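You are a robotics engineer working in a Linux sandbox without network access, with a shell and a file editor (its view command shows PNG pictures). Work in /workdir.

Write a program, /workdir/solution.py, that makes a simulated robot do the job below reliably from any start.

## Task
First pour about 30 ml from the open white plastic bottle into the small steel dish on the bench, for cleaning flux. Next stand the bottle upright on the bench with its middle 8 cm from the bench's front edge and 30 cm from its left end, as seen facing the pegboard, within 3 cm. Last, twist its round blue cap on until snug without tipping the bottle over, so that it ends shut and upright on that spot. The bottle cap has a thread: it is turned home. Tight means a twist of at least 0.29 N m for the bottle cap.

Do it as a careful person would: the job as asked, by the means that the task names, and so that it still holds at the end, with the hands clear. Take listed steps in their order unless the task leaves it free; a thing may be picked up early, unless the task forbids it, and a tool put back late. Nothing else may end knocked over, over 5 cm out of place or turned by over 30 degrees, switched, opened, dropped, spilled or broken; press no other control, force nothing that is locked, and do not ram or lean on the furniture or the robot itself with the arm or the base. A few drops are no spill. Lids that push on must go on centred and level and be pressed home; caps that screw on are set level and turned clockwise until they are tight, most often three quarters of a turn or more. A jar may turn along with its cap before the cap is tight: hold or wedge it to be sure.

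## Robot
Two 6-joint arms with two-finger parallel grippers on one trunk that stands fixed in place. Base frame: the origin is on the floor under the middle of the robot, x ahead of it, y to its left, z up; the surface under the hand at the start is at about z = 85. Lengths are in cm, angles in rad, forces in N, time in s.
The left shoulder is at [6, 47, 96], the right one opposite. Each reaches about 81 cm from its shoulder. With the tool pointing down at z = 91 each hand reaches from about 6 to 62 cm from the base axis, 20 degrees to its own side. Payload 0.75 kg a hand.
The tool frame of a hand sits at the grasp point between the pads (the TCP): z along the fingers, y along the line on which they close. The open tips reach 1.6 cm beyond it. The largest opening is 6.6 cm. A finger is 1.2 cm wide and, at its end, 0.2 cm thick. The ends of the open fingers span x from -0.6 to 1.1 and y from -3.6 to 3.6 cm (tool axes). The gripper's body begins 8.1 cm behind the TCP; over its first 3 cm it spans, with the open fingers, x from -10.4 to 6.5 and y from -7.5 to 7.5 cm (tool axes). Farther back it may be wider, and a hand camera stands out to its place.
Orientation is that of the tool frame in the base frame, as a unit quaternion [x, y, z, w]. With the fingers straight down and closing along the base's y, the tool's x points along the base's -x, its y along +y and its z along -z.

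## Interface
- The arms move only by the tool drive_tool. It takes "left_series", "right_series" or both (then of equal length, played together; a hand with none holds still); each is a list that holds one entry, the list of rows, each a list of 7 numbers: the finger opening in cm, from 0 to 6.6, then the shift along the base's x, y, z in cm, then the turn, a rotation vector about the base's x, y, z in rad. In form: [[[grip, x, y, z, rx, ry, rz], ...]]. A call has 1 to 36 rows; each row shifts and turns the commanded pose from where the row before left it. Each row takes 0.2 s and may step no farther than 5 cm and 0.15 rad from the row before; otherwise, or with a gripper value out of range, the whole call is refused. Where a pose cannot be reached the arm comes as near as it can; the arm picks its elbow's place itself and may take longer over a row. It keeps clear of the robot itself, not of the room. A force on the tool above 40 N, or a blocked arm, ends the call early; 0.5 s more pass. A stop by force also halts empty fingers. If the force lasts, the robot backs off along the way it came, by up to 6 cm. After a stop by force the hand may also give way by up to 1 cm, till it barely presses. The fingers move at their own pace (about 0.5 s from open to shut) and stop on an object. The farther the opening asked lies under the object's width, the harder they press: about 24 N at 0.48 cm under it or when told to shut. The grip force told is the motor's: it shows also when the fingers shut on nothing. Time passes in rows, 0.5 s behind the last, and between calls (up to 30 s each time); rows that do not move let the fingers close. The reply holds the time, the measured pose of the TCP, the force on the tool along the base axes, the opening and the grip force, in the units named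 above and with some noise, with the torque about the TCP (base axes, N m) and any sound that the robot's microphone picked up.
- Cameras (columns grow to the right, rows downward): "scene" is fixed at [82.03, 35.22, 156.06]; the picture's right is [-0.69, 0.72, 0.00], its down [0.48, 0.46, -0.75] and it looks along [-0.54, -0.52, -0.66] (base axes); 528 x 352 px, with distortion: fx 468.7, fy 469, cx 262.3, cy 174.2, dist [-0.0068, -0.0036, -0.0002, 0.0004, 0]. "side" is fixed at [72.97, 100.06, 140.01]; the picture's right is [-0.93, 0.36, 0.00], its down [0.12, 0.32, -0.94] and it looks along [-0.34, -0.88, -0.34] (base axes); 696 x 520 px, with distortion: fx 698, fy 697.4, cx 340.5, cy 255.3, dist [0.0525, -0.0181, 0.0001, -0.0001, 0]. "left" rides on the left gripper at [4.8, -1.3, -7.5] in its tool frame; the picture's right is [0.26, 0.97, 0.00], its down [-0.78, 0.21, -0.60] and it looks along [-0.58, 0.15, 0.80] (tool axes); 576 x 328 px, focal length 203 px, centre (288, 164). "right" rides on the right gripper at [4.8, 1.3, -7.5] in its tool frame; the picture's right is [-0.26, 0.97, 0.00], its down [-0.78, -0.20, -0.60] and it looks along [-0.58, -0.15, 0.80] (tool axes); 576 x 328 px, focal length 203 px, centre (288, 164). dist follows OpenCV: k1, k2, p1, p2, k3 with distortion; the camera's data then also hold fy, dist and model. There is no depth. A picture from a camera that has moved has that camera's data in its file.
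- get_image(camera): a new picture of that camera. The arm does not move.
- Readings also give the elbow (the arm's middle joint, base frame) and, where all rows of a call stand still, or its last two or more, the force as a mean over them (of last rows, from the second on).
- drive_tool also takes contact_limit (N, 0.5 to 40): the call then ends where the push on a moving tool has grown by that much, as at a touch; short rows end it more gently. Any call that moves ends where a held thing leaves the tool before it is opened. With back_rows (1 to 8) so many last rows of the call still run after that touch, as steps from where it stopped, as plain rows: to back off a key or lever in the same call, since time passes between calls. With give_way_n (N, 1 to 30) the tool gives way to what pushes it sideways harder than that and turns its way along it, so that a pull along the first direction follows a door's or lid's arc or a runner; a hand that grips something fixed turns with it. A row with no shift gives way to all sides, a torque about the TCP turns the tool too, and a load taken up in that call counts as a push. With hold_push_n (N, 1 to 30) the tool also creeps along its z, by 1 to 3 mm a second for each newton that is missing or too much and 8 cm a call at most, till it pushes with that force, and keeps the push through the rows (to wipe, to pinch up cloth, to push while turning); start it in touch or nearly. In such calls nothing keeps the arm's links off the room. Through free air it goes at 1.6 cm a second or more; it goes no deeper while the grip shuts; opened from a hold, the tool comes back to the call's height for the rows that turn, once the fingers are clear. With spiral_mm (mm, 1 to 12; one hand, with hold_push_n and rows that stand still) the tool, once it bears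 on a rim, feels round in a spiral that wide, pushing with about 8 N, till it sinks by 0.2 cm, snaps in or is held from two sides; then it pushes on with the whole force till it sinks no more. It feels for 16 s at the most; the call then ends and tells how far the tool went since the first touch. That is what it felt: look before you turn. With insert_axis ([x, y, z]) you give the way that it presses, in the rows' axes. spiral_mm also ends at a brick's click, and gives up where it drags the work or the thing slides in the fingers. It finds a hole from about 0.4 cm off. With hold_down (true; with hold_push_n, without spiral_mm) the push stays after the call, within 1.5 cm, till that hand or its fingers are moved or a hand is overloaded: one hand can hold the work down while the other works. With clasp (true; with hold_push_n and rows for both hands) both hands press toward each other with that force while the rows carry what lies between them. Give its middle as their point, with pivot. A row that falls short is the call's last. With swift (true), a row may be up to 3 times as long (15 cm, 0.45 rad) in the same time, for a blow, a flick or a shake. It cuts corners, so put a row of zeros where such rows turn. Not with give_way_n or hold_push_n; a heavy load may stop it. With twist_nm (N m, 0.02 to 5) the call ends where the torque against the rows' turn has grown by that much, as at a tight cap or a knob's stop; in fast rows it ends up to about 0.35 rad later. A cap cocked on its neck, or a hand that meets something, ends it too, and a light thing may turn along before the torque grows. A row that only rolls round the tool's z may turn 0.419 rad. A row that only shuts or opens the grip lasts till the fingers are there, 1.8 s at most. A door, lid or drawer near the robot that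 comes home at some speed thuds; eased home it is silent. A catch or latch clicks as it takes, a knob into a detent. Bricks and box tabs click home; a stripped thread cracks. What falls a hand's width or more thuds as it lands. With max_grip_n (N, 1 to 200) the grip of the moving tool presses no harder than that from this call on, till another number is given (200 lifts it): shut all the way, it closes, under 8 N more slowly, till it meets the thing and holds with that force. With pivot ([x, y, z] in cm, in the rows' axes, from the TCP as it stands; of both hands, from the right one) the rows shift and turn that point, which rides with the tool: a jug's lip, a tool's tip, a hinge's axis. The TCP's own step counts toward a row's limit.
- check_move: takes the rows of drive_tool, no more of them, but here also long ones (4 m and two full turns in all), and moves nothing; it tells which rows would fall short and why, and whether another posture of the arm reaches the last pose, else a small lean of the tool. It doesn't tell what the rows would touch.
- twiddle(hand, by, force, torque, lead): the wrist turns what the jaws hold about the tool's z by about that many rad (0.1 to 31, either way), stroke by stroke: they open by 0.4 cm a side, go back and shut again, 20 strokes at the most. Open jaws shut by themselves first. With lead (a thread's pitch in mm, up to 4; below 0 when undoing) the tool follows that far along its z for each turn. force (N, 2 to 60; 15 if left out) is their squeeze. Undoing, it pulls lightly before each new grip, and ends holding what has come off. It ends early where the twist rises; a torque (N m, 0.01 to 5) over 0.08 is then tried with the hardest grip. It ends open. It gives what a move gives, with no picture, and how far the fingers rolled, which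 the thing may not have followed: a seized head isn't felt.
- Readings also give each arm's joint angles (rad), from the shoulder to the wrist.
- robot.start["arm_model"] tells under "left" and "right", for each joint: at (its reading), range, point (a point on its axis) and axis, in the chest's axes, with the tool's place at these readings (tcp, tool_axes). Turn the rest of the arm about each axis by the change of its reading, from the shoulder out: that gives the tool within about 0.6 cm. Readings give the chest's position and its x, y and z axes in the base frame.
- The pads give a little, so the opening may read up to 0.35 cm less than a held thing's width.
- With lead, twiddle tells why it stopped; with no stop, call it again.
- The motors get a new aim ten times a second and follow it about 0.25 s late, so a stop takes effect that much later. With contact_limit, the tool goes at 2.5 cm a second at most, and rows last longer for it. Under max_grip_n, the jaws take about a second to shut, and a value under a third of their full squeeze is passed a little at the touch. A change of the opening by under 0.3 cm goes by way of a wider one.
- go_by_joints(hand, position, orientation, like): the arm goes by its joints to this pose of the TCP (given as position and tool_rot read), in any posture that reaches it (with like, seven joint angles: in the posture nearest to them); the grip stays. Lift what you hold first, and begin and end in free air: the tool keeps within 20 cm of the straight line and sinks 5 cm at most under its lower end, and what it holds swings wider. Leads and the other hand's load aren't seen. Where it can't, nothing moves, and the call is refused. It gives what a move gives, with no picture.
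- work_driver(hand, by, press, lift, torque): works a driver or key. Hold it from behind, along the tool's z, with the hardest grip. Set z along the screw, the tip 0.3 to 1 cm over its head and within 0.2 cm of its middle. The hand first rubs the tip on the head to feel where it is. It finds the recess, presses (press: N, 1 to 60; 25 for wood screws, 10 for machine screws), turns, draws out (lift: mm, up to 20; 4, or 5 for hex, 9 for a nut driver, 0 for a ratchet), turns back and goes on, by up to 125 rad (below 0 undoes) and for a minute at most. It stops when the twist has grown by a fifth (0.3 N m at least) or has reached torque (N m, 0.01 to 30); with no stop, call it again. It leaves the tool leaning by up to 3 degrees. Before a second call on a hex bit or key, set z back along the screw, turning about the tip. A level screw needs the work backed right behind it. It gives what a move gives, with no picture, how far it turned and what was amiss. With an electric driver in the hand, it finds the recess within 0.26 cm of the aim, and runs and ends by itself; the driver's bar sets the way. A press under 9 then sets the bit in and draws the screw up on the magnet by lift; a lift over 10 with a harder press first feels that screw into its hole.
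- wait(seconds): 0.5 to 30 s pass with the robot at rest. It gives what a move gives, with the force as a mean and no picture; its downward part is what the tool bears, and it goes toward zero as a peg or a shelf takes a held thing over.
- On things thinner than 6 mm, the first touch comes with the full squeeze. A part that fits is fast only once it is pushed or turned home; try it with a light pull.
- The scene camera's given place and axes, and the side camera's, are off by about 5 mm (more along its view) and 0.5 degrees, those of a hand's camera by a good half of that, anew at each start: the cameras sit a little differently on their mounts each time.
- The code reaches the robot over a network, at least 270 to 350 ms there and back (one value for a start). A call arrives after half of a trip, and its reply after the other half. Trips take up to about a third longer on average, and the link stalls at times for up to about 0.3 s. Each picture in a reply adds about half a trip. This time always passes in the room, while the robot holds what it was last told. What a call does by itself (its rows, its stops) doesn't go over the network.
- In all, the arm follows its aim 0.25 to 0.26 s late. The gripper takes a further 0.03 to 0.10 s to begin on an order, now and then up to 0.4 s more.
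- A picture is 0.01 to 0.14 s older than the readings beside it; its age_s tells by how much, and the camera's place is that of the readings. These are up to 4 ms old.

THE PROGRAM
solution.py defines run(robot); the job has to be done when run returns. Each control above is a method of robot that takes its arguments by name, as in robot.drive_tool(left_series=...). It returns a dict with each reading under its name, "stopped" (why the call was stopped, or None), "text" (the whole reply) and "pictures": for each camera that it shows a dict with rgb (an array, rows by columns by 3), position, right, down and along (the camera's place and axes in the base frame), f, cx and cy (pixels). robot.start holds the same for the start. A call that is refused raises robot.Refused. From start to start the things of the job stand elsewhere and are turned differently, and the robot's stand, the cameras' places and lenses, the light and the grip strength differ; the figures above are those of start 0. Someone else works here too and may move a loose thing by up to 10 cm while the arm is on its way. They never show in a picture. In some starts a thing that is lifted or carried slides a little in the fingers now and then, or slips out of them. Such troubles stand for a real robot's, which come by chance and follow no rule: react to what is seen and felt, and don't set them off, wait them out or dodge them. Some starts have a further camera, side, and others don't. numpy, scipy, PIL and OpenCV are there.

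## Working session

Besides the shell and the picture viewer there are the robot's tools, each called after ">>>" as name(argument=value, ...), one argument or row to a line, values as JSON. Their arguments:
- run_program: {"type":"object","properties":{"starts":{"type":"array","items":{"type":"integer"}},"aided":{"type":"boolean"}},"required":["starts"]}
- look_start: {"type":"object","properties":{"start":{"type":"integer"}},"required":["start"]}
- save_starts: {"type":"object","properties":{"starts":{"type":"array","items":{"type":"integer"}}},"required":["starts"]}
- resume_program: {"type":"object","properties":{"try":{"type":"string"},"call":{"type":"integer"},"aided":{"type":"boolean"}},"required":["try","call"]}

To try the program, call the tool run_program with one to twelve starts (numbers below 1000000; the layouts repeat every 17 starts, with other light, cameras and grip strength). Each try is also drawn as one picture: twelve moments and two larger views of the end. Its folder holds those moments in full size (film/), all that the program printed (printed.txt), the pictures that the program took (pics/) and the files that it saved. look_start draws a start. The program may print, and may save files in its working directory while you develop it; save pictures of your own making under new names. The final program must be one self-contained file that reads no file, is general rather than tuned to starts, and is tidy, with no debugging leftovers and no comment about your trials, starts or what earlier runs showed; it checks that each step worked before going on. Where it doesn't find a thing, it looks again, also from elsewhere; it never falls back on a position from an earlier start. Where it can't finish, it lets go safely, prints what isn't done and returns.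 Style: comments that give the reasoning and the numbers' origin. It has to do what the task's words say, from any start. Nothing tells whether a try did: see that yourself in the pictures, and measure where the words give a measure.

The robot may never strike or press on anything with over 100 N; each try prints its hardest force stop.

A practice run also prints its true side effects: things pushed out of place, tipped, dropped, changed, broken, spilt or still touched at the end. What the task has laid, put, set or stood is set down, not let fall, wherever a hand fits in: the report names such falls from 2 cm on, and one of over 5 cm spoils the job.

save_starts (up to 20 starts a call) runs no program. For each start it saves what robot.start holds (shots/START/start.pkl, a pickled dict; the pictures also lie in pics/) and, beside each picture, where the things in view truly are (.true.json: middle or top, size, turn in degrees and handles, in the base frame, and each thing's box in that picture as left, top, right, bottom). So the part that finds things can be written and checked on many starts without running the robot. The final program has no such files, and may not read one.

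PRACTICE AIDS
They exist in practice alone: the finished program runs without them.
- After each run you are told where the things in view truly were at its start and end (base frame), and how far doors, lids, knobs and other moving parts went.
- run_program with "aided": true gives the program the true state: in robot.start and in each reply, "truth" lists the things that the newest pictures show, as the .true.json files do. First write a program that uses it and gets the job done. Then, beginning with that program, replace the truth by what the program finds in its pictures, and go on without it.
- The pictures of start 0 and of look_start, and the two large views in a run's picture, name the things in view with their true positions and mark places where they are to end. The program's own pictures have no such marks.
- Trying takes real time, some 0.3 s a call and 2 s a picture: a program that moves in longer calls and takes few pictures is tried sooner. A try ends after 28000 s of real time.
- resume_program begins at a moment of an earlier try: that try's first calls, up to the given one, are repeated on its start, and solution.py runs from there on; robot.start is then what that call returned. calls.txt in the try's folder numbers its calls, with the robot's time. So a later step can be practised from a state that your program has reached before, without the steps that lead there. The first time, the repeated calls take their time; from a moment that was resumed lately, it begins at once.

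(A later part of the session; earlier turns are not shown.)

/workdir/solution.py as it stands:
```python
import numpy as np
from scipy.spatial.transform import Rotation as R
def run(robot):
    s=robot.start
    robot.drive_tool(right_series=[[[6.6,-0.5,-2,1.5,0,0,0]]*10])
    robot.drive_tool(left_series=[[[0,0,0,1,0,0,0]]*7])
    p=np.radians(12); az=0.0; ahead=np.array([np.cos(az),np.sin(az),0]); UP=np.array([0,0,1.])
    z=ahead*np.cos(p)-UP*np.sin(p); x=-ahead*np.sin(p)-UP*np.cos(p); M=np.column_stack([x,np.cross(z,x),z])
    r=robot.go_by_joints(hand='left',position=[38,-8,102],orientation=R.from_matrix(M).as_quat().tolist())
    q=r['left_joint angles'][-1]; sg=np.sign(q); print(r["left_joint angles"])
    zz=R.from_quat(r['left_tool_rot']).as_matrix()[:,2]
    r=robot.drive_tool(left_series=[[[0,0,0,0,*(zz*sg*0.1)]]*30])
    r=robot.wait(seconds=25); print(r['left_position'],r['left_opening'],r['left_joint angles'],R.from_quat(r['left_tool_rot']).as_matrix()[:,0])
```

```bash
cd /workdir && cp solution.py dev/gauge.py && ls -la . dev && cat dev.sh mk.sh && wc -l dev/*.py
```

```text
.:
total 64
drwxr-xr-x  9 agent agent 4096 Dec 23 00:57 .
drwxr-xr-x 22 root  root  4096 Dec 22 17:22 ..
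drwxr-xr-x  2 agent agent 4096 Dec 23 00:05 __pycache__
drwxr-xr-x  2 agent agent 4096 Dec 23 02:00 dev
-rwxr-xr-x  1 agent agent   80 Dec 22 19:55 dev.sh
drwxr-xr-x  2 agent agent 4096 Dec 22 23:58 dev_024
-rwxr-xr-x  1 agent agent  149 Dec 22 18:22 mk.sh
-rwxr-xr-x  1 agent agent  107 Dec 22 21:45 nt.sh
drwxr-xr-x  2 agent agent 4096 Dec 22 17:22 pics
-rw-r--r--  1 agent agent 1781 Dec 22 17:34 pnp.py
drwxr-xr-x 90 agent agent 4096 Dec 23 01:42 runs
drwxr-xr-x 39 agent agent 4096 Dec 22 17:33 shots
-rw-r--r--  1 agent agent  882 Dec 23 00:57 solution.py
drwxr-xr-x  3 agent agent 4096 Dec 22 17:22 start0
-rw-r--r--  1 agent agent  801 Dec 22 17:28 tab.py

dev:
total 344
drwxr-xr-x 2 agent agent  4096 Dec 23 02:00 .
drwxr-xr-x 9 agent agent  4096 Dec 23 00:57 ..
-rw-r--r-- 1 agent agent  1816 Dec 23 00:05 a_head.py
-rw-r--r-- 1 agent agent 17044 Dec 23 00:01 b_arm.py
-rw-r--r-- 1 agent agent  3680 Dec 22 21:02 c_view.py
-rw-r--r-- 1 agent agent  3000 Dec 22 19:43 cal.py
-rw-r--r-- 1 agent agent  2678 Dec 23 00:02 carry_t.py
-rw-r--r-- 1 agent agent  3297 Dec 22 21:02 d2_bench.py
-rw-r--r-- 1 agent agent 14435 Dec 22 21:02 d_shape.py
-rw-r--r-- 1 agent agent  1836 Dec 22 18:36 data.py
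-rw-r--r-- 1 agent agent  1940 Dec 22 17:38 e1.py
-rw-r--r-- 1 agent agent  1687 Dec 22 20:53 e10.py
-rw-r--r-- 1 agent agent  2061 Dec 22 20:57 e11.py
-rw-r--r-- 1 agent agent  1295 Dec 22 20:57 e12.py
-rw-r--r-- 1 agent agent  1212 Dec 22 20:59 e13.py
-rw-r--r-- 1 agent agent   625 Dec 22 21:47 e14.py
-rw-r--r-- 1 agent agent  1590 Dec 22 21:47 e15.py
-rw-r--r-- 1 agent agent   728 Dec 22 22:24 e16.py
-rw-r--r-- 1 agent agent   794 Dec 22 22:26 e17.py
-rw-r--r-- 1 agent agent  1111 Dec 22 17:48 e2.py
-rw-r--r-- 1 agent agent   871 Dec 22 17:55 e3.py
-rw-r--r-- 1 agent agent  1060 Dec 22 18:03 e4.py
-rw-r--r-- 1 agent agent  5732 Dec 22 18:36 e5.py
-rw-r--r-- 1 agent agent   578 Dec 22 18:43 e6.py
-rw-r--r-- 1 agent agent   695 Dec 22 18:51 e7.py
-rw-r--r-- 1 agent agent  1671 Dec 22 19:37 e8.py
-rw-r--r-- 1 agent agent   937 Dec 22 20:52 e9.py
-rw-r--r-- 1 agent agent 41051 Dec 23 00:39 f_job.py
-rw-r--r-- 1 agent agent  1459 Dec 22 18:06 fric.py
-rw-r--r-- 1 agent agent   882 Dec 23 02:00 gauge.py
-rw-r--r-- 1 agent agent  1034 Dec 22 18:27 jl.py
-rw-r--r-- 1 agent agent   973 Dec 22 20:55 jm.py
-rw-r--r-- 1 agent agent   578 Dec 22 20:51 lg.py
-rw-r--r-- 1 agent agent  4610 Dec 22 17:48 lib0.py
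-rw-r--r-- 1 agent agent  1367 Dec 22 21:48 lv.py
-rw-r--r-- 1 agent agent  1071 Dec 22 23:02 margins.py
-rw-r--r-- 1 agent agent  1054 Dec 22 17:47 mont.py
-rw-r--r-- 1 agent agent 16444 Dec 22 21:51 old_b_arm_021.txt
-rw-r--r-- 1 agent agent 26029 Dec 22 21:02 old_f_job.txt
-rw-r--r-- 1 agent agent 35077 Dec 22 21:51 old_f_job_021.txt
-rw-r--r-- 1 agent agent  1163 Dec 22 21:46 reach.py
-rw-r--r-- 1 agent agent   648 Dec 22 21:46 reach2.py
-rw-r--r-- 1 agent agent  1875 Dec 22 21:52 reach3.py
-rw-r--r-- 1 agent agent   732 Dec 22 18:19 rect.py
-rw-r--r-- 1 agent agent  1589 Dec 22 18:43 rig_dev.py
-rw-r--r-- 1 agent agent  1322 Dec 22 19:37 stiff.py
-rw-r--r-- 1 agent agent   158 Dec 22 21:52 sub.py
-rw-r--r-- 1 agent agent  2293 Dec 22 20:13 x_seat.py
-rw-r--r-- 1 agent agent  2211 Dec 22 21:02 z_dev.py
#!/bin/sh
cd /workdir; ./mk.sh a_head c_view d_shape d2_bench b_arm f_job z_dev
#!/bin/sh
# ./mk.sh part... -> solution.py
cd /workdir/dev; for p in "$@"; do cat $p.py; done > ../solution.py; python3 -m py_compile ../solution.py
    71 dev/a_head.py
   316 dev/b_arm.py
    66 dev/c_view.py
    47 dev/cal.py
    36 dev/carry_t.py
    71 dev/d2_bench.py
   221 dev/d_shape.py
    34 dev/data.py
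    27 dev/e1.py
    21 dev/e10.py
    27 dev/e11.py
    20 dev/e12.py
    21 dev/e13.py
    12 dev/e14.py
    26 dev/e15.py
    13 dev/e16.py
    14 dev/e17.py
    21 dev/e2.py
    14 dev/e3.py
    18 dev/e4.py
    80 dev/e5.py
    12 dev/e6.py
    11 dev/e7.py
    31 dev/e8.py
    16 dev/e9.py
   803 dev/f_job.py
    26 dev/fric.py
    13 dev/gauge.py
    20 dev/jl.py
    17 dev/jm.py
     6 dev/lg.py
    82 dev/lib0.py
    20 dev/lv.py
    10 dev/margins.py
    18 dev/mont.py
    22 dev/reach.py
    14 dev/reach2.py
    25 dev/reach3.py
    13 dev/rect.py
    22 dev/rig_dev.py
    29 dev/stiff.py
     6 dev/sub.py
    54 dev/x_seat.py
    35 dev/z_dev.py
  2481 total
```

```bash
cd /workdir && cat dev/a_head.py dev/c_view.py
```

```text
"""Pour 30 ml from the bottle into the dish, stand the bottle on its spot, and screw its cap on."""
from collections import namedtuple
from contextlib import suppress
from itertools import product

import cv2
import numpy as np
from scipy.spatial.transform import Rotation

POUR_ML = 30.0                     # these five come from the task; lengths are in cm throughout
FROM_FRONT, FROM_END = 8.0, 30.0
TIGHT_NM = 0.29
BENCH_Z = 85.0

UP = np.array([0.0, 0.0, 1.0])
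DEG = np.pi / 180


class Trouble(Exception):
    """A step did not work, and trying again did not help."""


class OutOfReach(Trouble):
    """An arm cannot get to where it is needed."""


def unit(v):
    return np.asarray(v, float) / np.linalg.norm(v)


def dot(a, b):
    return np.einsum("...k,...k", a, b)


def turn(vector):
    return cv2.Rodrigues(np.asarray(vector, float))[0]


def turn_of(matrix):
    return Rotation.from_matrix(matrix).as_rotvec()


def turn_between(a, b):
    """The smallest turn that takes the direction a to b."""
    axis = np.cross(a, b)
    size = np.linalg.norm(axis)
    return turn(axis / size * np.arctan2(size, a @ b)) if size > 1e-9 else np.eye(3)


def angle_between(a, b):
    return np.arctan2(np.linalg.norm(np.cross(a, b)), a @ b)


def heading(azimuth):
    return np.array([np.cos(azimuth), np.sin(azimuth), 0.0])


def aim(azimuth, pitch):
    """Tool axes with the fingers towards `azimuth`, `pitch` below level, closing level."""
    ahead = heading(azimuth)
    z = ahead * np.cos(pitch) - UP * np.sin(pitch)
    x = -ahead * np.sin(pitch) - UP * np.cos(pitch)
    return np.column_stack([x, np.cross(z, x), z])


def eased(steps):
    """Fractions from 0 to 1 that start and end gently; the longest step is 1.5 / steps."""
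    t = np.linspace(0, 1, steps + 1)
    return t * t * (3 - 2 * t)


# ---------------------------------------------------------------- pictures

GREY, BLUE, LEVEL = range(3)       # a picture's planes: brightness, blueness, brightness round about


class View:
    """A picture, freed of distortion and colour cast, with the pose of its camera."""

    def __init__(self, picture, hand=None):
        self.focal = np.array([picture["f"], picture.get("fy", picture["f"])])
        self.centre = np.array([picture["cx"], picture["cy"]]) - 0.5
        self.eye = np.array(picture["position"], float)
        self.axes = Rotation.from_matrix([picture[name] for name in ("right", "down", "along")]).as_matrix()
        self.hand = hand           # for a hand's camera: TCP, tool axes and opening
        self.screens = []          # balls (x, y, z, radius) round whatever hides a part of the picture
        rgb = np.asarray(picture["rgb"], np.float32)
        if "dist" in picture:
            lens = np.array([[self.focal[0], 0, self.centre[0]], [0, self.focal[1], self.centre[1]], [0, 0, 1]])
            rgb = cv2.undistort(rgb, lens, np.array(picture["dist"], float))
        grey = rgb.mean(axis=2)
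        lit = (grey > 25) & (grey < 230)
        if lit.any():              # most of the room is grey, so the median colour is the cast
            rgb = rgb / np.median(rgb[lit] / grey[lit, None], axis=0)
        # The 15 keeps the grain of dark places from counting as contrast.
        self.planes = np.dstack([grey, rgb[..., 2] - rgb[..., 0], cv2.GaussianBlur(grey, (0, 0), 3) + 15])

    def project(self, points):
        local = (points - self.eye) @ self.axes.T
        return local[..., :2] / np.maximum(local[..., 2:], 0.1) * self.focal + self.centre

    def rays(self, pixels):
        flat = (pixels - self.centre) / self.focal
        rays = np.concatenate([flat, np.ones_like(flat[..., :1])], axis=-1) @ self.axes
        return rays / np.linalg.norm(rays, axis=-1, keepdims=True)

    def at_height(self, point, height):
        """Where the line of sight through a point passes this height."""
        return self.eye + (point - self.eye) * (height - self.eye[2]) / (point[2] - self.eye[2])

    def sees(self, points):
        """Which points lie in the picture, and not behind one of this hand's fingers."""
        pixels = self.project(points)
        seen = np.all((pixels > 2) & (pixels < np.array(self.planes.shape[1::-1]) - 3), axis=-1)
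        sight = points - self.eye
        for ball in self.screens:
            middle = ball[:3] - self.eye
            seen &= sight @ middle < np.sqrt(max(middle @ middle - ball[3] ** 2, 0) * dot(sight, sight))
        if self.hand:
            place, rot, opening = self.hand
            eye, points = (self.eye - place) @ rot, (points - place) @ rot
            # The tips end at z = 1.6 and x = 1.1; behind them a finger widens by about 0.35 cm a cm.
            # A line of sight is tested where it passes the tips, or just short of its end.
            share = np.minimum((1.9 - eye[2]) / np.maximum(points[..., 2] - eye[2], 0.1), 0.97)
            x, y, z = (eye[k] + share * (points[..., k] - eye[k]) for k in range(3))
            seen &= (abs(y) < opening / 2 - 0.1) | (x > 1.9 - 0.37 * z)
        return seen


def sample(image, pixels):
    """The image's values at these pixels (any shape, column and row last)."""
    flat = np.asarray(pixels, np.float32).reshape(-1, 2)
    padded = np.resize(flat, (len(flat) // 1024 + 1, 1024, 2))     # remap takes no long strips
    values = cv2.remap(image, padded, None, cv2.INTER_LINEAR, borderMode=cv2.BORDER_REPLICATE)
    return values.reshape(-1, *image.shape[2:])[:len(flat)].reshape(pixels.shape[:-1] + image.shape[2:])
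```

```bash
cd /workdir && cat dev/d_shape.py dev/d2_bench.py
```

```text
# ---------------------------------------------------------------- round things

# How an edge shows: the plane, weights for three samples across it, whether its sign is free,
# and the contrast (as a share of the brightness round about) from which it counts in full.
CONTOUR = (GREY, (1, 0, -1), True, 0.2)
BLUE_ENDS = (BLUE, (1, 0, -1), False, 0.3)
BLUE_BEGINS = (BLUE, (-1, 0, 1), False, 0.3)
BRIGHT_ENDS = (GREY, (1, 0, -1), False, 0.2)
BRIGHT_BEGINS = (GREY, (-1, 0, 1), False, 0.2)
DARK_LINE = (GREY, (0.5, -1, 0.5), False, 0.3)
BRIGHT_LINE = (GREY, (-0.5, 1, -0.5), False, 0.25)

# An edge point: its radius, height and angle from the side nearest to the camera; on a smooth
# contour, which of the two sides; the (radial, axial) normals of the faces that meet there and the
# way across it; whether it is a mark and no contour; and how it shows.
EDGE = np.dtype([("r", float), ("z", float), ("angle", float), ("side", int), ("face", float, 2),
                 ("other", float, 2), ("across", float, 2), ("mark", bool),
                 ("plane", int), ("taps", float, 3), ("free", bool), ("contrast", float)])

Seen = namedtuple("Seen", "foot axis match")    # a thing's pose, and the share of its edges that are there


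class Outline:
    """Where a round thing's edges fall in a view, for many places of its foot at once."""

    def __init__(self, edges, view, feet, axis):
        sight = view.eye - feet
        rise = (sight @ axis)[:, None]
        near = sight - rise * axis
        distance = np.linalg.norm(near, axis=1, keepdims=True) + 1e-9
        near = (near / distance)[:, None]
        beside = np.cross(axis, near)
        up, face, other = rise - edges["z"], edges["face"].T, edges["other"].T
        grazing = (edges["r"] - face[1] / (face[0] + 1e-9) * up) / distance
        angle = np.where(edges["side"], edges["side"] * np.arccos(np.clip(grazing, -1, 1)), edges["angle"])
        out = distance * np.cos(angle) - edges["r"]
        face, other = ((normal[0] * out + normal[1] * up) / np.hypot(out, up) for normal in (face, other))
        # A corner is on the contour where just one of its two faces is turned to the camera.
        due = np.where(edges["side"], abs(grazing) < 1, np.where(edges["mark"], abs(face - 1) < 0.75, face * other < 0))
        due |= ~edges["face"].any(axis=1)
        used = due.any(axis=0)
        self.edges = edges = edges[used]
        cos, sin = np.cos(angle[:, used, None]), np.sin(angle[:, used, None])
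        radial = cos * near + sin * beside
        self.points = feet[:, None] + edges["r"][:, None] * radial + edges["z"][:, None] * axis
        self.pixels = view.project(self.points)
        tangent = np.where(edges["side"][:, None], edges["face"][:, :1] * axis - edges["face"][:, 1:] * radial,
                           cos * beside - sin * near)
        sight = self.points - view.eye
        across = np.cross(sight, tangent)
        # An edge seen end-on crowds its points into a few pixels, so each of them counts for less.
        self.due = due[:, used] * np.linalg.norm(across, axis=-1) / np.linalg.norm(sight, axis=-1)
        self.seen = self.due * view.sees(self.points)
        across *= np.sign(dot(across, edges["across"][:, :1] * radial + edges["across"][:, 1:] * axis))[..., None]
        across /= np.linalg.norm(across @ view.axes[:2].T, axis=-1, keepdims=True) + 1e-9
        self.normals = across @ view.axes[:2].T
        # How many pixels a shift of 1 cm along each base axis moves an edge along its normal.
        self.gain = across * view.focal[0] / np.maximum(sight @ view.axes[2], 0.1)[..., None]

    def strength(self, planes, width, offsets=0.0):
        """How clearly each edge shows `offsets` pixels along its normal, with taps `width` apart."""
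        taps = offsets + np.array([[-width], [0], [width]])
        values = sample(planes, self.pixels[:, :, None] + taps * self.normals[:, :, None])
        values = np.where(self.edges["plane"][:, None] == BLUE, values[..., BLUE], values[..., GREY])
        response = dot(values, self.edges["taps"]) / (sample(planes, self.pixels)[..., LEVEL] * self.edges["contrast"])
        return np.where(self.edges["free"], abs(response), response)

    def match(self, found, kinds):
        """The share of the edges that were found. Contour and marks must both be there, a hidden
        edge counts a little against a guess, and very few edge points prove nothing."""
        shares = []
        for kind in kinds:
            seen, due = (np.where(self.edges["mark"] == kind, which, 0) for which in (self.seen, self.due))
            shares.append(np.sum(found * seen, axis=-1) / (np.sum(0.6 * seen + 0.4 * due, axis=-1) + 1))
        return np.prod(np.maximum(shares, 0), axis=0) ** (1 / len(shares))


class Shape:
    """A body of revolution, as the edges that it shows: its contour, and circles marked on it.

    The profile lists (radius, height) from the foot up. A mark is (radius, height, look, facing);
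    it shows where a surface with the normal `facing` would, or all round if that is None.
    """

    def __init__(self, name, profile, contour, marks, spacing, sure):
        self.name, self.sure = name, sure      # from the match `sure` on, a find is believed
        corners = np.array([(0, 0), *profile, (0, profile[-1][1])], float)
        self.profile, (self.radius, self.height) = corners[1:-1], corners.max(axis=0)
        normals = [unit((b[1] - a[1], a[0] - b[0])) for a, b in zip(corners, corners[1:])]
        edges = []

        def round_about(radius):
            count = max(12, int(2 * np.pi * radius / spacing))
            return (np.arange(count) + 0.5) * 2 * np.pi / count - np.pi

        if contour:
            for corner, below, above in zip(corners[1:], normals, normals[1:]):
                if below[0] * above[1] > below[1] * above[0]:
                    edges += [(*corner, angle, 0, below, above, below + above, False, *contour)
                              for angle in round_about(corner[0])]
            for a, b, normal in zip(corners[1:], corners[2:], normals[1:-1]):
                count = int(np.linalg.norm(b - a) / spacing) + 1
                edges += [(*(a + (b - a) * (k + 0.5) / count), 0, side, normal, normal, normal, False, *contour)
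                          for k in range(count) for side in (-1, 1)]
        for radius, height, look, facing, (first, last) in marks:
            normal, across = (unit(facing), (0, 1)) if facing else ((0, 0), (1, 0))
            edges += [(radius, height, angle, 0, normal, normal, across, True, *look)
                      for angle in round_about(radius) if first * DEG <= abs(angle) < last * DEG]
        self.edges = np.array(edges, EDGE)
        self.kinds = np.unique(self.edges["mark"])

    def balls(self, foot, axis=UP, margin=0.0):
        """Balls (x, y, z, radius) that stand in for it: along its axis, or in a ring if it is flat."""
        if self.height < self.radius:
            ring = [foot + UP * self.height / 2 + heading(k * np.pi / 5) * (self.radius - self.height / 2) for k in range(10)]
            return np.column_stack([ring, np.full(10, 0.6 * self.height + margin)])
        count = int(self.height / self.radius) + 1
        heights = (np.arange(count) + 0.5) * self.height / count
        radii = np.interp(heights - self.radius / 2, self.profile[:, 1], self.profile[:, 0])
        return np.column_stack([foot + np.outer(heights, axis), 1.15 * radii + margin])

    def fit(self, view, foot, axis, **doubt):
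        """The best fit from guesses a little nearer and farther, as shading can pass for a narrower contour."""
        sight = foot + axis * self.height / 2 - view.eye
        return max((self.pull(view, foot + sight * share, axis, **doubt) for share in (-0.06, -0.03, 0, 0.03, 0.06)),
                   key=lambda seen: seen.match)

    def pull(self, view, foot, axis, shift=1.0, lean=4 * DEG, reach=0.5):
        """Pull a guess onto the picture's edges, looking up to `reach` cm for them.

        `shift` (cm, or one value for each base axis) and `lean` tell how far the guess may be off.
        """
        middle = foot + axis * self.height / 2
        scale = view.focal[0] / max((middle - view.eye) @ view.axes[2], 2)
        trust = np.diag(np.r_[np.ones(3) / shift, np.ones(3) / lean] ** 2)
        moved = np.zeros(6)
        for window in [*np.geomspace(max(2.5, reach * scale), 1.5, 8), 1.5, 1.5]:
            outline = Outline(self.edges, view, foot[None], axis)
            if outline.seen.sum() < 4:
                return Seen(foot, axis, 0.0)
            offsets = np.arange(-int(2 * window) - 1, int(2 * window) + 2) / 2
            strength = outline.strength(view.planes, 1.5, offsets[:, None, None, None])
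            before, here, after, offsets = strength[:-2], strength[1:-1], strength[2:], offsets[1:-1]
            # Of the peaks along each normal, a clear one near the guess wins.
            merit = np.where((here >= before) & (here > after), np.tanh(here), 0)
            best = np.argmax(merit / (1 + (offsets[:, None] / window) ** 2), axis=0), np.arange(here.shape[1])
            bend = np.minimum(before + after - 2 * here, -1e-6)[best]
            gap = offsets[best[0]] + np.clip((before - after)[best] / (4 * bend), -0.25, 0.25)
            clear = np.maximum(merit[best], 0) * outline.seen[0]
            slopes = np.hstack([outline.gain[0], np.cross(outline.points[0] - middle, outline.gain[0])])
            step = np.zeros(6)
            for _ in range(4):     # edges that disagree with the rest lose their say
                weight = clear / (1 + ((gap - slopes @ step) / (0.6 * window)) ** 2) ** 2 / max(1, window / 3) ** 2
                step = np.linalg.solve(slopes.T * weight @ slopes + trust, slopes.T * weight @ gap - trust @ moved)
            moved += step
            middle, axis = middle + step[:3], turn(step[3:]) @ axis
            foot = middle - axis * self.height / 2
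        return Seen(foot, axis, float(outline.match(clear / (1 + (gap - slopes @ step) ** 4), self.kinds)[0]))

    def scores(self, view, planes, width, feet, every):
        """A rough match for each of many upright guesses, from every so-manieth edge point."""
        outlines = (Outline(self.edges[::every], view, some, UP) for some in np.array_split(feet, len(feet) // 2000 + 1))
        return np.concatenate([o.match(np.tanh(o.strength(planes, width)), self.kinds) for o in outlines])

    def search(self, view, around, within):
        """The likeliest places, best first, where this thing stands on the bench near `around`."""
        middle = np.array([around[0], around[1], BENCH_Z + self.height / 2])
        # Guesses lie a third of a cm apart across the view, and 7 % apart along it.
        pixel = max(0.8, 0.17 * view.focal[0] / np.linalg.norm(middle - view.eye))
        height, width = view.planes.shape[:2]
        rays = view.rays(np.mgrid[0:width:2 * pixel, 0:height:2 * pixel].reshape(2, -1).T)
        # A hand's camera truly sits up to 1.5 cm and 0.1 rad from its reading.
        shift, lean = (1.5, 0.1) if view.hand else (0.3, 0.003)
        feet = []
        for distance in 6 * 1.07 ** np.arange(56):
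            off = view.eye + rays * distance - middle
            slack = shift + distance * (0.035 * abs(rays[:, 2]) + lean * np.hypot(rays[:, 0], rays[:, 1]))
            feet.append(off[(abs(off[:, 2]) < slack) & (np.hypot(off[:, 0], off[:, 1]) < within)])
        feet = np.concatenate(feet) + middle - UP * self.height / 2
        if not len(feet):
            return []
        soft = cv2.GaussianBlur(view.planes, (0, 0), 0.7 * pixel)
        feet = feet[np.argsort(-self.scores(view, soft, 2 * pixel, feet, 5))[:2000]]
        scores, finds = self.scores(view, soft, 2 * pixel, feet, 1), []
        rays = (feet - view.eye) / np.linalg.norm(feet - view.eye, axis=1, keepdims=True)
        while len(finds) < 6 and scores.max() > 0.5 * max([0.2] + [find.match for find in finds]):
            best = np.argmax(scores)
            foot = feet[best]
            if not view.hand:      # a fixed camera is good enough to put the guess on the bench
                foot = view.at_height(foot, BENCH_Z)
            fit = self.fit if view.hand else self.pull
            finds.append(fit(view, foot, UP, shift=np.array([3, 3, shift]), lean=lean))
            scores[np.linalg.norm(rays - rays[best], axis=1) < 4 * pixel / view.focal[0]] = 0
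        return sorted(finds, key=lambda find: -find.match)

    def find(self, view, around, within):
        """The best of them, if it can be believed."""
        finds = self.search(view, around, within)
        return finds[0] if finds and finds[0].match > self.sure else None


# The things' sizes (cm), measured in close pictures.
ROUND = (0, 180)
BODY = [(2.3, 0), (2.6, 0.3), (2.6, 8.8), (2.41, 9.3), (1.94, 10), (1.45, 10.75), (1.14, 11.2), (1.14, 12.8)]
BOTTLE = Shape("bottle", BODY, CONTOUR, [(2.6, 6.9, BLUE_BEGINS, (1, 0), ROUND), (2.6, 7.79, BLUE_ENDS, (1, 0), ROUND),
                                         (1.38, 11.0, DARK_LINE, (1, 0), ROUND)], 0.4, 0.33)
# The bottle from close above, where it is brighter than all round it, and the blue ring shows in full.
NECK = Shape("bottle", [(2.3, 0), (2.6, 0.3), (2.6, 8.69), (2.43, 9.3), (1.94, 10), (1.0, 12.8)], BRIGHT_ENDS,
             [(1.37, 10.99, BRIGHT_BEGINS, None, (0, 100)), (1.14, 11.19, BRIGHT_ENDS, None, (0, 75)),
              (0.99, 12.8, BRIGHT_BEGINS, None, (0, 100)), (2.6, 7.08, DARK_LINE, (1, 0.3), (0, 50))], 0.2, 0.38)
CAP = Shape("cap", [(1.4, 0), (1.4, 1.6)], BLUE_ENDS, [], 0.18, 0.42)
# The cap from close above: on the neck only its top is sure, as its foot merges with the blue ring.
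TOP_EDGE = [(1.38, 1.57, BRIGHT_ENDS, None, (0, 70)), (1.38, 1.57, BLUE_ENDS, None, (70, 180))]
CAP_TOP = Shape("cap", CAP.profile, None, TOP_EDGE, 0.12, 0.5)
CAP_NEAR = Shape("cap", CAP.profile, None, TOP_EDGE + [(1.4, 0, BLUE_ENDS, None, (0, 65))], 0.12, 0.5)
# From afar the dish is a bright ring. Near by it shows its contour, and while dry the seam of its floor.
BOWL = [(3.37, 0), (3.85, 3.05), (4.0, 3.15), (4.02, 3.3)]
NEAR_RIM, SEAM = (4.0, 3.15, BRIGHT_ENDS, None, (0, 70)), (3.05, 0.44, BRIGHT_ENDS, None, (120, 180))
DISH = Shape("dish", BOWL, None, [(3.85, 3.27, BRIGHT_LINE, None, ROUND)], 0.35, 0.5)
DISH_NEAR = Shape("dish", BOWL, CONTOUR, [NEAR_RIM, SEAM], 0.25, 0.45)
DISH_RIM = Shape("dish", BOWL, CONTOUR, [NEAR_RIM], 0.25, 0.4)


# ---------------------------------------------------------------- the bench's edges

def bench_edge(view, inside, outward, length):
    """The first straight edge on the bench's plane on the way `outward` from the point `inside`.

    It is followed for `length` cm to either side. Gives a point on it and its normal, or None.
    """
    steps, along = np.arange(0, 45, 0.2), np.arange(-length, length, 0.2)
    # The bench stands about square to the robot; a hand's camera adds its own lean.
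    normals = [turn(UP * angle) @ outward for angle in np.arange(-20, 21) * (0.4 if view.hand else 0.2) * DEG]
    contrast = np.zeros((len(normals), len(steps) - 2))
    for row, normal in zip(contrast, normals):
        points = inside + steps[:, None, None] * normal + along[:, None] * np.cross(UP, normal)
        values = sample(view.planes, view.project(points))
        grey = np.where(view.sees(points), values[..., GREY], np.nan)
        # What lies beyond the edge changes along it, so it is judged in pieces of 3 cm,
        # of which two in three must show it.
        rise = (grey[2:] - grey[:-2]) / values[1:-1, :, LEVEL]
        pieces = abs(rise.reshape(len(rise), -1, 15).mean(axis=2))
        enough = np.isfinite(pieces).sum(axis=1) >= 3
        if enough.any():
            row[enough] = np.nanpercentile(pieces[enough], 35, axis=1)
    clear = np.flatnonzero(contrast.max(axis=0) > 0.11)      # the bench's mottling stays under 0.08
    if not len(clear):
        return None
    near = contrast[:, clear[0]:clear[0] + 5]
    angle, step = np.unravel_index(np.argmax(near), near.shape)
    return inside + steps[1 + clear[0] + step] * normals[angle], normals[angle]


def spot_in(view, feet):
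    """Where the bottle is to stand, by the edges that this view shows beyond the things' feet."""
    end = bench_edge(view, np.array([feet[:, 0].mean(), feet[:, 1].max() - 2, BENCH_Z]), heading(np.pi / 2), 12)
    if end is None:
        return None
    front = bench_edge(view, np.array([feet[:, 0].min() + 2, end[0][1] - 22, BENCH_Z]), heading(np.pi), 18)
    if front is None:
        return None
    on_front = front[0] + np.cross(UP, front[1]) * (FROM_END + (front[0] - end[0]) @ end[1])
    return on_front - FROM_FRONT * front[1]


# ---------------------------------------------------------------- liquid in the dish

HEIGHTS = np.arange(0, 2.6, 0.03)


def inner_radius(height):
    return 2.96 + 0.22 * height


def far_wall(view, dish):
    """The picture's brightness on the dish's far inner wall, a row for each of HEIGHTS."""
    away = unit(np.cross(np.cross(dish.axis, dish.foot - view.eye), dish.axis))
    angles = np.linspace(-50, 50, 41)[:, None] * DEG
    radial = np.cos(angles) * away + np.sin(angles) * np.cross(dish.axis, away)
    points = dish.foot + inner_radius(HEIGHTS)[:, None, None] * radial + HEIGHTS[:, None, None] * dish.axis
    return sample(view.planes, view.project(points))[..., GREY]


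def level_in(view, dish):
    """The height at which the bare wall ends: at the floor's seam, or at the liquid's edge."""
    wall = np.log(far_wall(view, dish) + 15)
    step = np.median(wall[:-8] - wall[8:], axis=1)
    return HEIGHTS[4 + np.argmax(step)]


def volume(dry, level):
    return np.pi * inner_radius((dry + level) / 2) ** 2 * (level - dry)
```

```bash
cd /workdir && cat dev/b_arm.py dev/z_dev.py
```

```text
# ---------------------------------------------------------------- arms

JOINTS = [0, 1, 3, 4, 5, 6]        # the readings list a seventh joint that never moves
# Dry friction leaves each joint a dead band (rad, full width; measured by slow sweeps to and fro).
DEAD_BAND = np.array([0.006, 0.042, 0.013, 0.006, 0.012, 0.006])
# A step back by this much more frees each joint for sure, though its dead band varies.
BACK_OFF = np.array([0.006, 0.015, 0.014, 0.008, 0.010, 0.008])
# Joint ranges, less a margin. Elbow and wrist stay 0.25 rad from straight: there the arm is
# singular, and stalls.
JOINT_LOW = np.array([-2.9, -1.7, 0.44, -2.85, 0.25, -2.9])
JOINT_HIGH = np.array([2.9, 1.15, 2.9, 2.85, 2.12, 2.9])
BENT = np.array([0, 0.4, 1.4, 0, 0, 0])    # a posture with both links pointing forward, to solve from
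OPEN, TIPS = 6.6, 1.6              # the widest opening, and how far the tips reach beyond the TCP
# Balls that fill the hand's given spans: x, y beyond the pad, z and radius for each finger and its
# rail, then x, y, z and radius for the motor, the camera's mount and the wrist.
FINGER = np.array([[0.3, 0.1, 0.9, 0.8], [0.3, 0.7, -2, 1.6], [0, 1.5, -6, 2.4], [-0.5, 1.7, -10, 2.5]])
PALM = np.array([[2.5, 0, -11, 4], [-3, 0, -12, 3.5], [-7.4, 0, -11, 3], [0, 0, -17, 4]])


def gap(balls, others):
    """The least distance between two sets of balls."""
    return np.min(np.linalg.norm(balls[:, None, :3] - others[:, :3], axis=-1) - balls[:, 3:] - others[:, 3])


class Arm:
    """One arm: its kinematics, and moves that make up for the joints' dead bands."""

    def __init__(self, rig, side):
        self.rig, self.side = rig, side
        start = rig.robot.start
        model = start["arm_model"][side]
        chest = np.array(start["chest position"])
        self.at = np.array(model["at"])[JOINTS]
        self.points = np.array(model["point"])[JOINTS] + chest
        self.axes = np.array([unit(a) for a in np.array(model["axis"])[JOINTS]])
        self.tcp = np.array(model["tcp"]) + chest
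        self.tool = Rotation.from_matrix(np.array(model["tool_axes"]).T).as_matrix()
        self.shoulder = self.points[1]
        self.bent = self.chain(BENT)
        self.lead = np.zeros(6)    # how far each joint's aim lies ahead of it, within its dead band
        self.grip = OPEN
        self.lean = np.eye(3)      # how the tool truly leans against its reading
        # The tool's axes as commanded. Only a turn about this very z leaves the other joints still.
        # The arms start aimed straight down, and sag a little from that.
        self.told = aim(0, np.pi / 2)
        if np.linalg.norm(turn_of(self.pose[1] @ self.told.T)) > 0.06:
            self.told = self.pose[1]
        self.camera = (start["pictures"][side]["position"] - self.pose[0]) @ self.pose[1]
        self.mount = np.zeros(3)   # how far the camera truly sits from that given place (tool axes)
        self.shape = self.held = self.width = None      # what the hand holds, its pose in tool axes, its width

    def reading(self, name):
        return np.array(self.rig.last[f"{self.side}_{name}"])

    @property
    def joints(self):
        return self.reading("joint angles")[JOINTS]

    @property
    def pose(self):
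        return self.reading("position"), self.lean @ Rotation.from_quat(self.reading("tool_rot")).as_matrix()

    @property
    def opening(self):
        return float(self.reading("opening"))

    @property
    def carried(self):
        place, rot = self.pose
        return Seen(place + rot @ self.held.foot, rot @ self.held.axis, self.held.match)

    def carrying(self, foot, axis, rot):
        """The pose, turned about like `rot`, that brings the held thing to this foot and axis."""
        rot = turn_between(rot @ self.held.axis, axis) @ rot
        return foot - rot @ self.held.foot, rot

    def down(self, place, roll=0.0):
        """Tool axes that point down at `place` with the last joint at `roll`."""
        return aim(self.azimuth_to(place) - roll, np.pi / 2)

    def level(self, seen):
        """Learn the tool's true lean from a thing that this hand's camera saw standing. Gives it upright."""
        place, change = self.pose[0], turn_between(seen.axis, UP)
        self.lean = change @ self.lean
        return Seen(place + change @ (seen.foot - place), UP, seen.match)

    def azimuth_to(self, point):
        return np.arctan2(point[1] - self.shoulder[1], point[0] - self.shoulder[0])

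    def chain(self, q):
        """TCP, tool axes, and each joint's point and axis at the joint angles q."""
        rot, shift, points, axes = np.eye(3), np.zeros(3), [], []
        for point, axis, angle in zip(self.points, self.axes, q - self.at):
            points.append(rot @ point + shift)
            axes.append(rot @ axis)
            step = turn(axis * angle)
            shift = shift + rot @ (point - step @ point)
            rot = rot @ step
        return rot @ self.tcp + shift, rot @ self.tool, points, axes

    def solve(self, place, rot):
        """Joint angles for a tool pose (elbow up, wrist bent forward), or None if out of reach."""
        tcp0, rot0, points, axes = self.bent
        rot = self.lean.T @ rot
        upper, fore = points[2] - points[1], points[4] - points[2]
        a, b = np.linalg.norm(upper), np.linalg.norm(fore)
        wrist = place - rot @ rot0.T @ (tcp0 - points[4]) - self.shoulder
        reach = np.linalg.norm(wrist)
        if not 10 < reach < a + b:
            return None

        def rise(v):
            return np.arctan2(v[2], np.hypot(v[0], v[1]))

        q = np.zeros(6)
        q[0] = axes[0][2] * (np.arctan2(wrist[1], wrist[0]) - np.arctan2(fore[1], fore[0]))
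        q[1] = rise(upper) - rise(wrist) - np.arccos((a * a + reach ** 2 - b * b) / (2 * a * reach))
        q[2] = rise(fore) - rise(wrist) + np.arccos((b * b + reach ** 2 - a * a) / (2 * b * reach)) - q[1]
        q += BENT
        rest = rot0 @ self.chain(q)[1].T @ rot @ rot0.T
        basis = np.column_stack([axes[3], axes[4], np.cross(axes[3], axes[4])])
        q[3:] = Rotation.from_matrix(basis.T @ rest @ basis).as_euler("XYX")
        return q if np.all((q > JOINT_LOW) & (q < JOINT_HIGH)) else None

    def body(self, joints):
        """Balls round forearm and hand, and round what it holds, at these joint angles."""
        place, rot, points, _ = self.chain(joints)
        finger = FINGER + [0, (self.width if self.held else self.grip) / 2, 0, 0]
        hand = np.vstack([finger, finger * [1, -1, 1, 1], PALM] + ([self.shape.balls(*self.held[:2])] if self.held else []))
        hand[:, :3] = place + hand[:, :3] @ (self.lean @ rot).T
        return np.vstack([hand, np.column_stack([np.linspace(points[4], points[2], 6), np.full(6, 4.0)])])

    def room(self, poses, obstacles):
        """The least gap to the obstacles at all these poses; there is none at a pose out of reach."""
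        joints = [self.solve(*pose) for pose in poses]
        return min(-np.inf if q is None else gap(self.body(q), obstacles) for q in joints)

    def ease(self, poses):
        """How far (rad) the joints stay from their limits at all these poses; negative if one is out of reach."""
        joints = [self.solve(*pose) for pose in poses]
        if any(q is None for q in joints):
            return -np.inf
        return min(np.min(joints - JOINT_LOW), np.min(JOINT_HIGH - joints))

    def drive(self, rows, **options):
        """Play rows of [x, y, z, rx, ry, rz]. Tells whether a stop that the options ask for came."""
        rows = [[float(self.grip)] + [float(v) for v in row] for row in rows]
        for first in range(0, len(rows), 36):
            some = rows[first:first + 36]
            stopped = self.rig.call("drive_tool", **{self.side + "_series": [some]}, **options)["stopped"]
            for row in some:
                self.told = turn(row[4:]) @ self.told
            if stopped:            # after a stop the robot aims at where the tool is
                self.told, self.lead = self.lean.T @ self.pose[1], np.zeros(6)
            if self.held and self.opening < self.width - 0.8:
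                self.held = None
                raise Trouble(f"the {self.shape.name} left the {self.side} hand")
            if stopped and not options:
                raise Trouble(f"the {self.side} arm was {stopped}")
            if stopped:
                return True
        return False

    def follow(self, path):
        """Follow joint angles, one set a row. A joint that turns back is first led across its dead band."""
        half = DEAD_BAND / 2
        lead = self.lead
        poses = [self.chain(path[0] + lead)[:2]]
        for before, after in zip(path, path[1:]):
            # Tenfold, so that a move of 4 mrad, a little over the joints' scatter, crosses the widest band.
            lead = np.clip(lead + 10 * (after - before), -half, half)
            poses.append(self.chain(after + lead)[:2])
        rows = []
        for (p0, r0), (p1, r1) in zip(poses, poses[1:]):
            row = np.r_[p1 - p0, turn_of(r1 @ r0.T)]
            parts = int(max(np.linalg.norm(row[:3]) / 4.8, np.linalg.norm(row[3:]) / 0.145)) + 1
            rows += [row / parts] * parts
        self.lead = lead
        self.drive(rows)

    def rest(self):
        """Take the lead off the joints. Left on, it makes them creep by some mm in ten seconds."""
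        (p0, r0), (p1, r1) = self.chain(self.here + self.lead)[:2], self.chain(self.here)[:2]
        self.lead = np.zeros(6)
        self.drive([np.r_[p1 - p0, turn_of(r1 @ r0.T)]])

    def reach(self, place, rot):
        """Joint angles for a pose. Where there are none, the tool leans as little as will do: a steep one
        outwards, which gains reach, and a flat one downwards, which bends the wrist."""
        across = heading(self.azimuth_to(place) - np.pi / 2) * (1 if rot[2, 2] < -0.85 else -1)
        for angle in np.arange(0, 20, 0.25) * DEG:
            joints = self.solve(place, turn(across * angle) @ rot)
            if joints is not None:
                return joints
        raise OutOfReach(f"the {self.side} arm cannot reach {np.round(place, 1)}")

    @property
    def here(self):
        """The present joint angles; solved from the pose where that works, as it is read more finely."""
        joints = self.solve(*self.pose)
        return self.joints if joints is None or abs(joints - self.joints).max() > 0.1 else joints

    def line(self, place, rot, step=2.5, step_turn=0.08):
        """Move straight, by at most `step` cm and `step_turn` rad a row."""
        p0, r0 = self.pose
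        spin = turn_of(rot @ r0.T)
        rows = 1.5 * max(np.linalg.norm(place - p0) / step, np.linalg.norm(spin) / step_turn)
        path = [self.reach(p0 + (place - p0) * t, turn(spin * t) @ r0) for t in eased(int(rows) + 1)[1:]]
        self.follow([self.here] + path)

    def swing(self, joints):
        """Move through free air by the joints, which keeps the wrist from its straight posture."""
        start = self.here
        step, step_turn = (2, 0.06) if self.held and self.shape is BOTTLE else (3.5, 0.13)     # lest it slop
        poses = [self.chain(q) for q in np.linspace(start, joints, 11)]
        rows = 15 * max(max(np.linalg.norm(b[0] - a[0]) / step, np.linalg.norm(turn_of(b[1] @ a[1].T)) / step_turn)
                        for a, b in zip(poses, poses[1:]))
        self.follow([start + (joints - start) * t for t in eased(int(rows) + 1)])

    def settle(self, place, rot, within=0.1):
        """Come to a pose exactly. Each joint backs off and comes again from the same side, that of a
        descent: then friction leaves the same rest each time, and the next try takes it up."""
        goal = self.reach(place, rot)
        away = np.where(goal - self.reach(place - UP, rot) > -0.002, BACK_OFF, -BACK_OFF)
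        if np.linalg.norm(place - self.pose[0]) > 1:
            self.line(place + 0.5 * UP, rot, step=1.5)
        too_high = 0
        for _ in range(5):
            self.follow([self.here] + [goal + away * share for share in (1, 1, 1, 0.5, 0.2, 0)])
            off = (place - self.pose[0]) * [1, 1, 0.5]      # height matters least
            too_high += off[2] < -0.12                      # twice, and the hand rests on something
            self.rig.note('   settle', self.side, place - self.pose[0], turn_of(rot @ self.pose[1].T) / DEG)  # DEV
            if too_high > 1 or np.linalg.norm(off) < within and np.linalg.norm(turn_of(rot @ self.pose[1].T)) < DEG:
                break

    def roll(self, angle, step=0.25, **options):
        """Turn the tool about its z: clockwise from above when it points down."""
        rows = int(abs(angle) / step) + 1
        self.lead[5] = np.sign(angle) * DEAD_BAND[5] / 2
        return self.drive([np.r_[0, 0, 0, self.told[:, 2] * angle / rows]] * rows, **options)

    def rise(self, height, step=2.5):
        place, rot = self.pose
        self.line(place + UP * height, rot, step)

    def sink(self, most):
        """Go down till something bears the hand, and tell whether that came within `most` cm.

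        Friction hides a light touch from the force reading, but the soft arm then stops sinking.
        """
        for count in range(int(most / 0.3) + 1):
            before = self.pose[0][2]
            self.rise(-0.3)
            if count and before - self.pose[0][2] < 0.11:
                return True
        return False

    def jaws(self, opening):
        self.grip, self.held = opening, None
        self.drive([np.zeros(6)] * 2)

    def take(self, shape, foot):
        """Shut the jaws on a thing that was seen standing between them."""
        self.jaws(0)
        # The pads give by up to 0.35 cm.
        if not -0.6 < self.opening - 2 * shape.radius < 0.3:
            raise Trouble(f"the {self.side} hand missed the {shape.name}")
        place, rot = self.pose
        # The jaws bring it to their middle.
        self.shape, self.width = shape, self.opening
        self.held = Seen((foot - place) @ rot * [1, 0, 1], UP @ rot, shape.sure)
        self.check_hold(lean=1.5 * DEG)

    def check_hold(self, ignore=0.0, view=None, **doubt):
        """See how the held thing sits now, and tell how far it has slid. Less than `ignore` cm is not noted."""
        view, (foot, axis, _), (place, rot) = view or self.view(), self.carried, self.pose
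        seen = self.shape.fit(view, foot, axis, **doubt)
        if seen.match < 0.9 * self.held.match:     # it may have turned between the pads, or sunk
            turned = [turn(rot[:, 1] * angle * DEG) for angle in (-20, -10, 0, 10, 20)]
            others = [self.shape.fit(view, place + r @ (foot - place) - UP * drop, r @ axis)
                      for r in turned for drop in (0, 0.7, 1.4, 2.1)]
            other = max(others, key=lambda other: other.match)
            seen = other if other.match > 1.15 * seen.match else seen
        slid = max(np.linalg.norm(seen.foot - foot + (seen.axis - axis) * up) for up in (0, self.shape.height))
        self.rig.note('  hold', self.side, (seen.foot - place) @ rot, seen.axis @ rot, seen.match, 'slid', slid, self.rig.tell(self.shape))  # DEV
        if seen.match < self.shape.sure:
            raise Trouble(f"the {self.shape.name} cannot be made out in the {self.side} hand")
        if slid > ignore:
            self.held = Seen((seen.foot - place) @ rot, seen.axis @ rot, seen.match)
        return slid

    def view(self):
        place, rot = self.pose
        view = View(self.rig.picture(self.side), (place, rot, self.opening))
        view.eye = place + self.lean @ (view.eye - place) + rot @ self.mount
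        view.axes = view.axes @ self.lean.T
        return view

    def calibrate(self, sightings):
        """Find the tool's true lean and the camera's true place from looks at one point.

        A sighting is the tool's pose and the point in its axes. The point stays where it is,
        so looks from two heights show the lean, and looks at two rolls the camera's place.
        """
        rows, targets = [np.diag([0, 0, 0, 1 / (5 * DEG), 1 / (5 * DEG), 1 / 0.4, 1 / 0.4])], [np.zeros(7)]
        for place, rot, local in sightings:
            offset, sight = rot @ local, rot @ (local - self.camera)
            distance, along = np.linalg.norm(sight), np.outer(unit(sight), unit(sight))
            # The direction is good to a pixel, the distance only to a few per cent.
            weight = (np.eye(3) - along) / (0.005 * distance) + along / (0.002 * distance ** 2)
            rows.append(weight @ np.column_stack([np.eye(3), np.cross(offset, np.eye(3)[:2]).T, -rot[:, :2]]))
            targets.append(weight @ (place + offset))
        point, lean, mount = np.split(np.linalg.lstsq(np.vstack(rows), np.concatenate(targets), rcond=None)[0], [3, 5])
        self.rig.note('  calibrate', point, lean / DEG, mount, (np.vstack(rows) @ np.r_[point, lean, mount] - np.concatenate(targets))[7:])  # DEV
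        self.lean, self.mount = turn(np.r_[lean, 0]) @ self.lean, self.mount + np.r_[mount, 0]
        return point


import pickle, traceback
_Job, _run = Job, run
NAMES = {'bottle': 'alcohol bottle', 'cap': 'bottle cap', 'dish': 'steel dish'}
def fmt(v):
    return np.round(v, 2).tolist() if isinstance(v, (np.ndarray, float, np.floating)) else [fmt(w) for w in v] if isinstance(v, tuple) else v
class Job(_Job):
    def __init__(s, robot):
        s.out = open('notes.txt', 'w'); s.n = 0; s.log = []; s.tag = 'survey'; s.truth = {}; s.calls = 0
        s.keep(robot.start); _Job.__init__(s, robot); Job.me = s
    def keep(s, r):
        s.fresh = {t['name']: t for t in r.get('truth') or []}; s.truth.update(s.fresh)
    def call(s, name, **kw):
        r = _Job.call(s, name, **kw); s.keep(r); s.calls += 1
        s.log.append((name, kw, {k: v for k, v in r.items() if k not in ('pictures', 'truth', 'text')}))
        x = {k: v for k, v in r.items() if k not in s.robot.start and 'allow' not in k and 'mean force' not in k and 'so far' not in k and 'stopped in' not in k and k != 'truth'}
        if r['stopped'] or x: s.note('  !', name, r['stopped'], x)
        return r
    def picture(s, cam):
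        r = s.robot.get_image(camera=cam); p = r['pictures'][cam]; s.keep(r); s.calls += 1
        pickle.dump(dict(pic=p, cam=cam, truth=r.get('truth'), lean={A.side: A.lean for A in (s.left, s.right)}, mount={A.side: A.mount for A in (s.left, s.right)},
                         held={A.side: A.held and tuple(A.carried) for A in (s.left, s.right)}, r={k: v for k, v in s.last.items() if k not in ('pictures', 'truth', 'text')}), open(f'p{s.n:03d}_{cam}_{s.tag}.pkl', 'wb')); s.n += 1
        return p
    def tell(s, shape):
        n = NAMES[shape.name]; t = s.truth.get(n)
        return '<%s%s %s t%s y%s>' % (shape.name[0], '' if n in s.fresh else '?', t.get('centre'), t.get('tilt'), int(t.get('yaw'))) if t else ''
    def note(s, *x):
        print('%.0f c%d p%d' % (s.last['time_s'], s.calls, s.n - 1), *[fmt(v) for v in x], file=s.out, flush=True)
def run(robot):
    try:
        _run(robot)
    except Exception:
        Job.me.note(traceback.format_exc()); print(traceback.format_exc()[-400:])
    pickle.dump(({k: v for k, v in robot.start.items() if k != 'pictures'}, Job.me.log), open('log.pkl', 'wb'))
```

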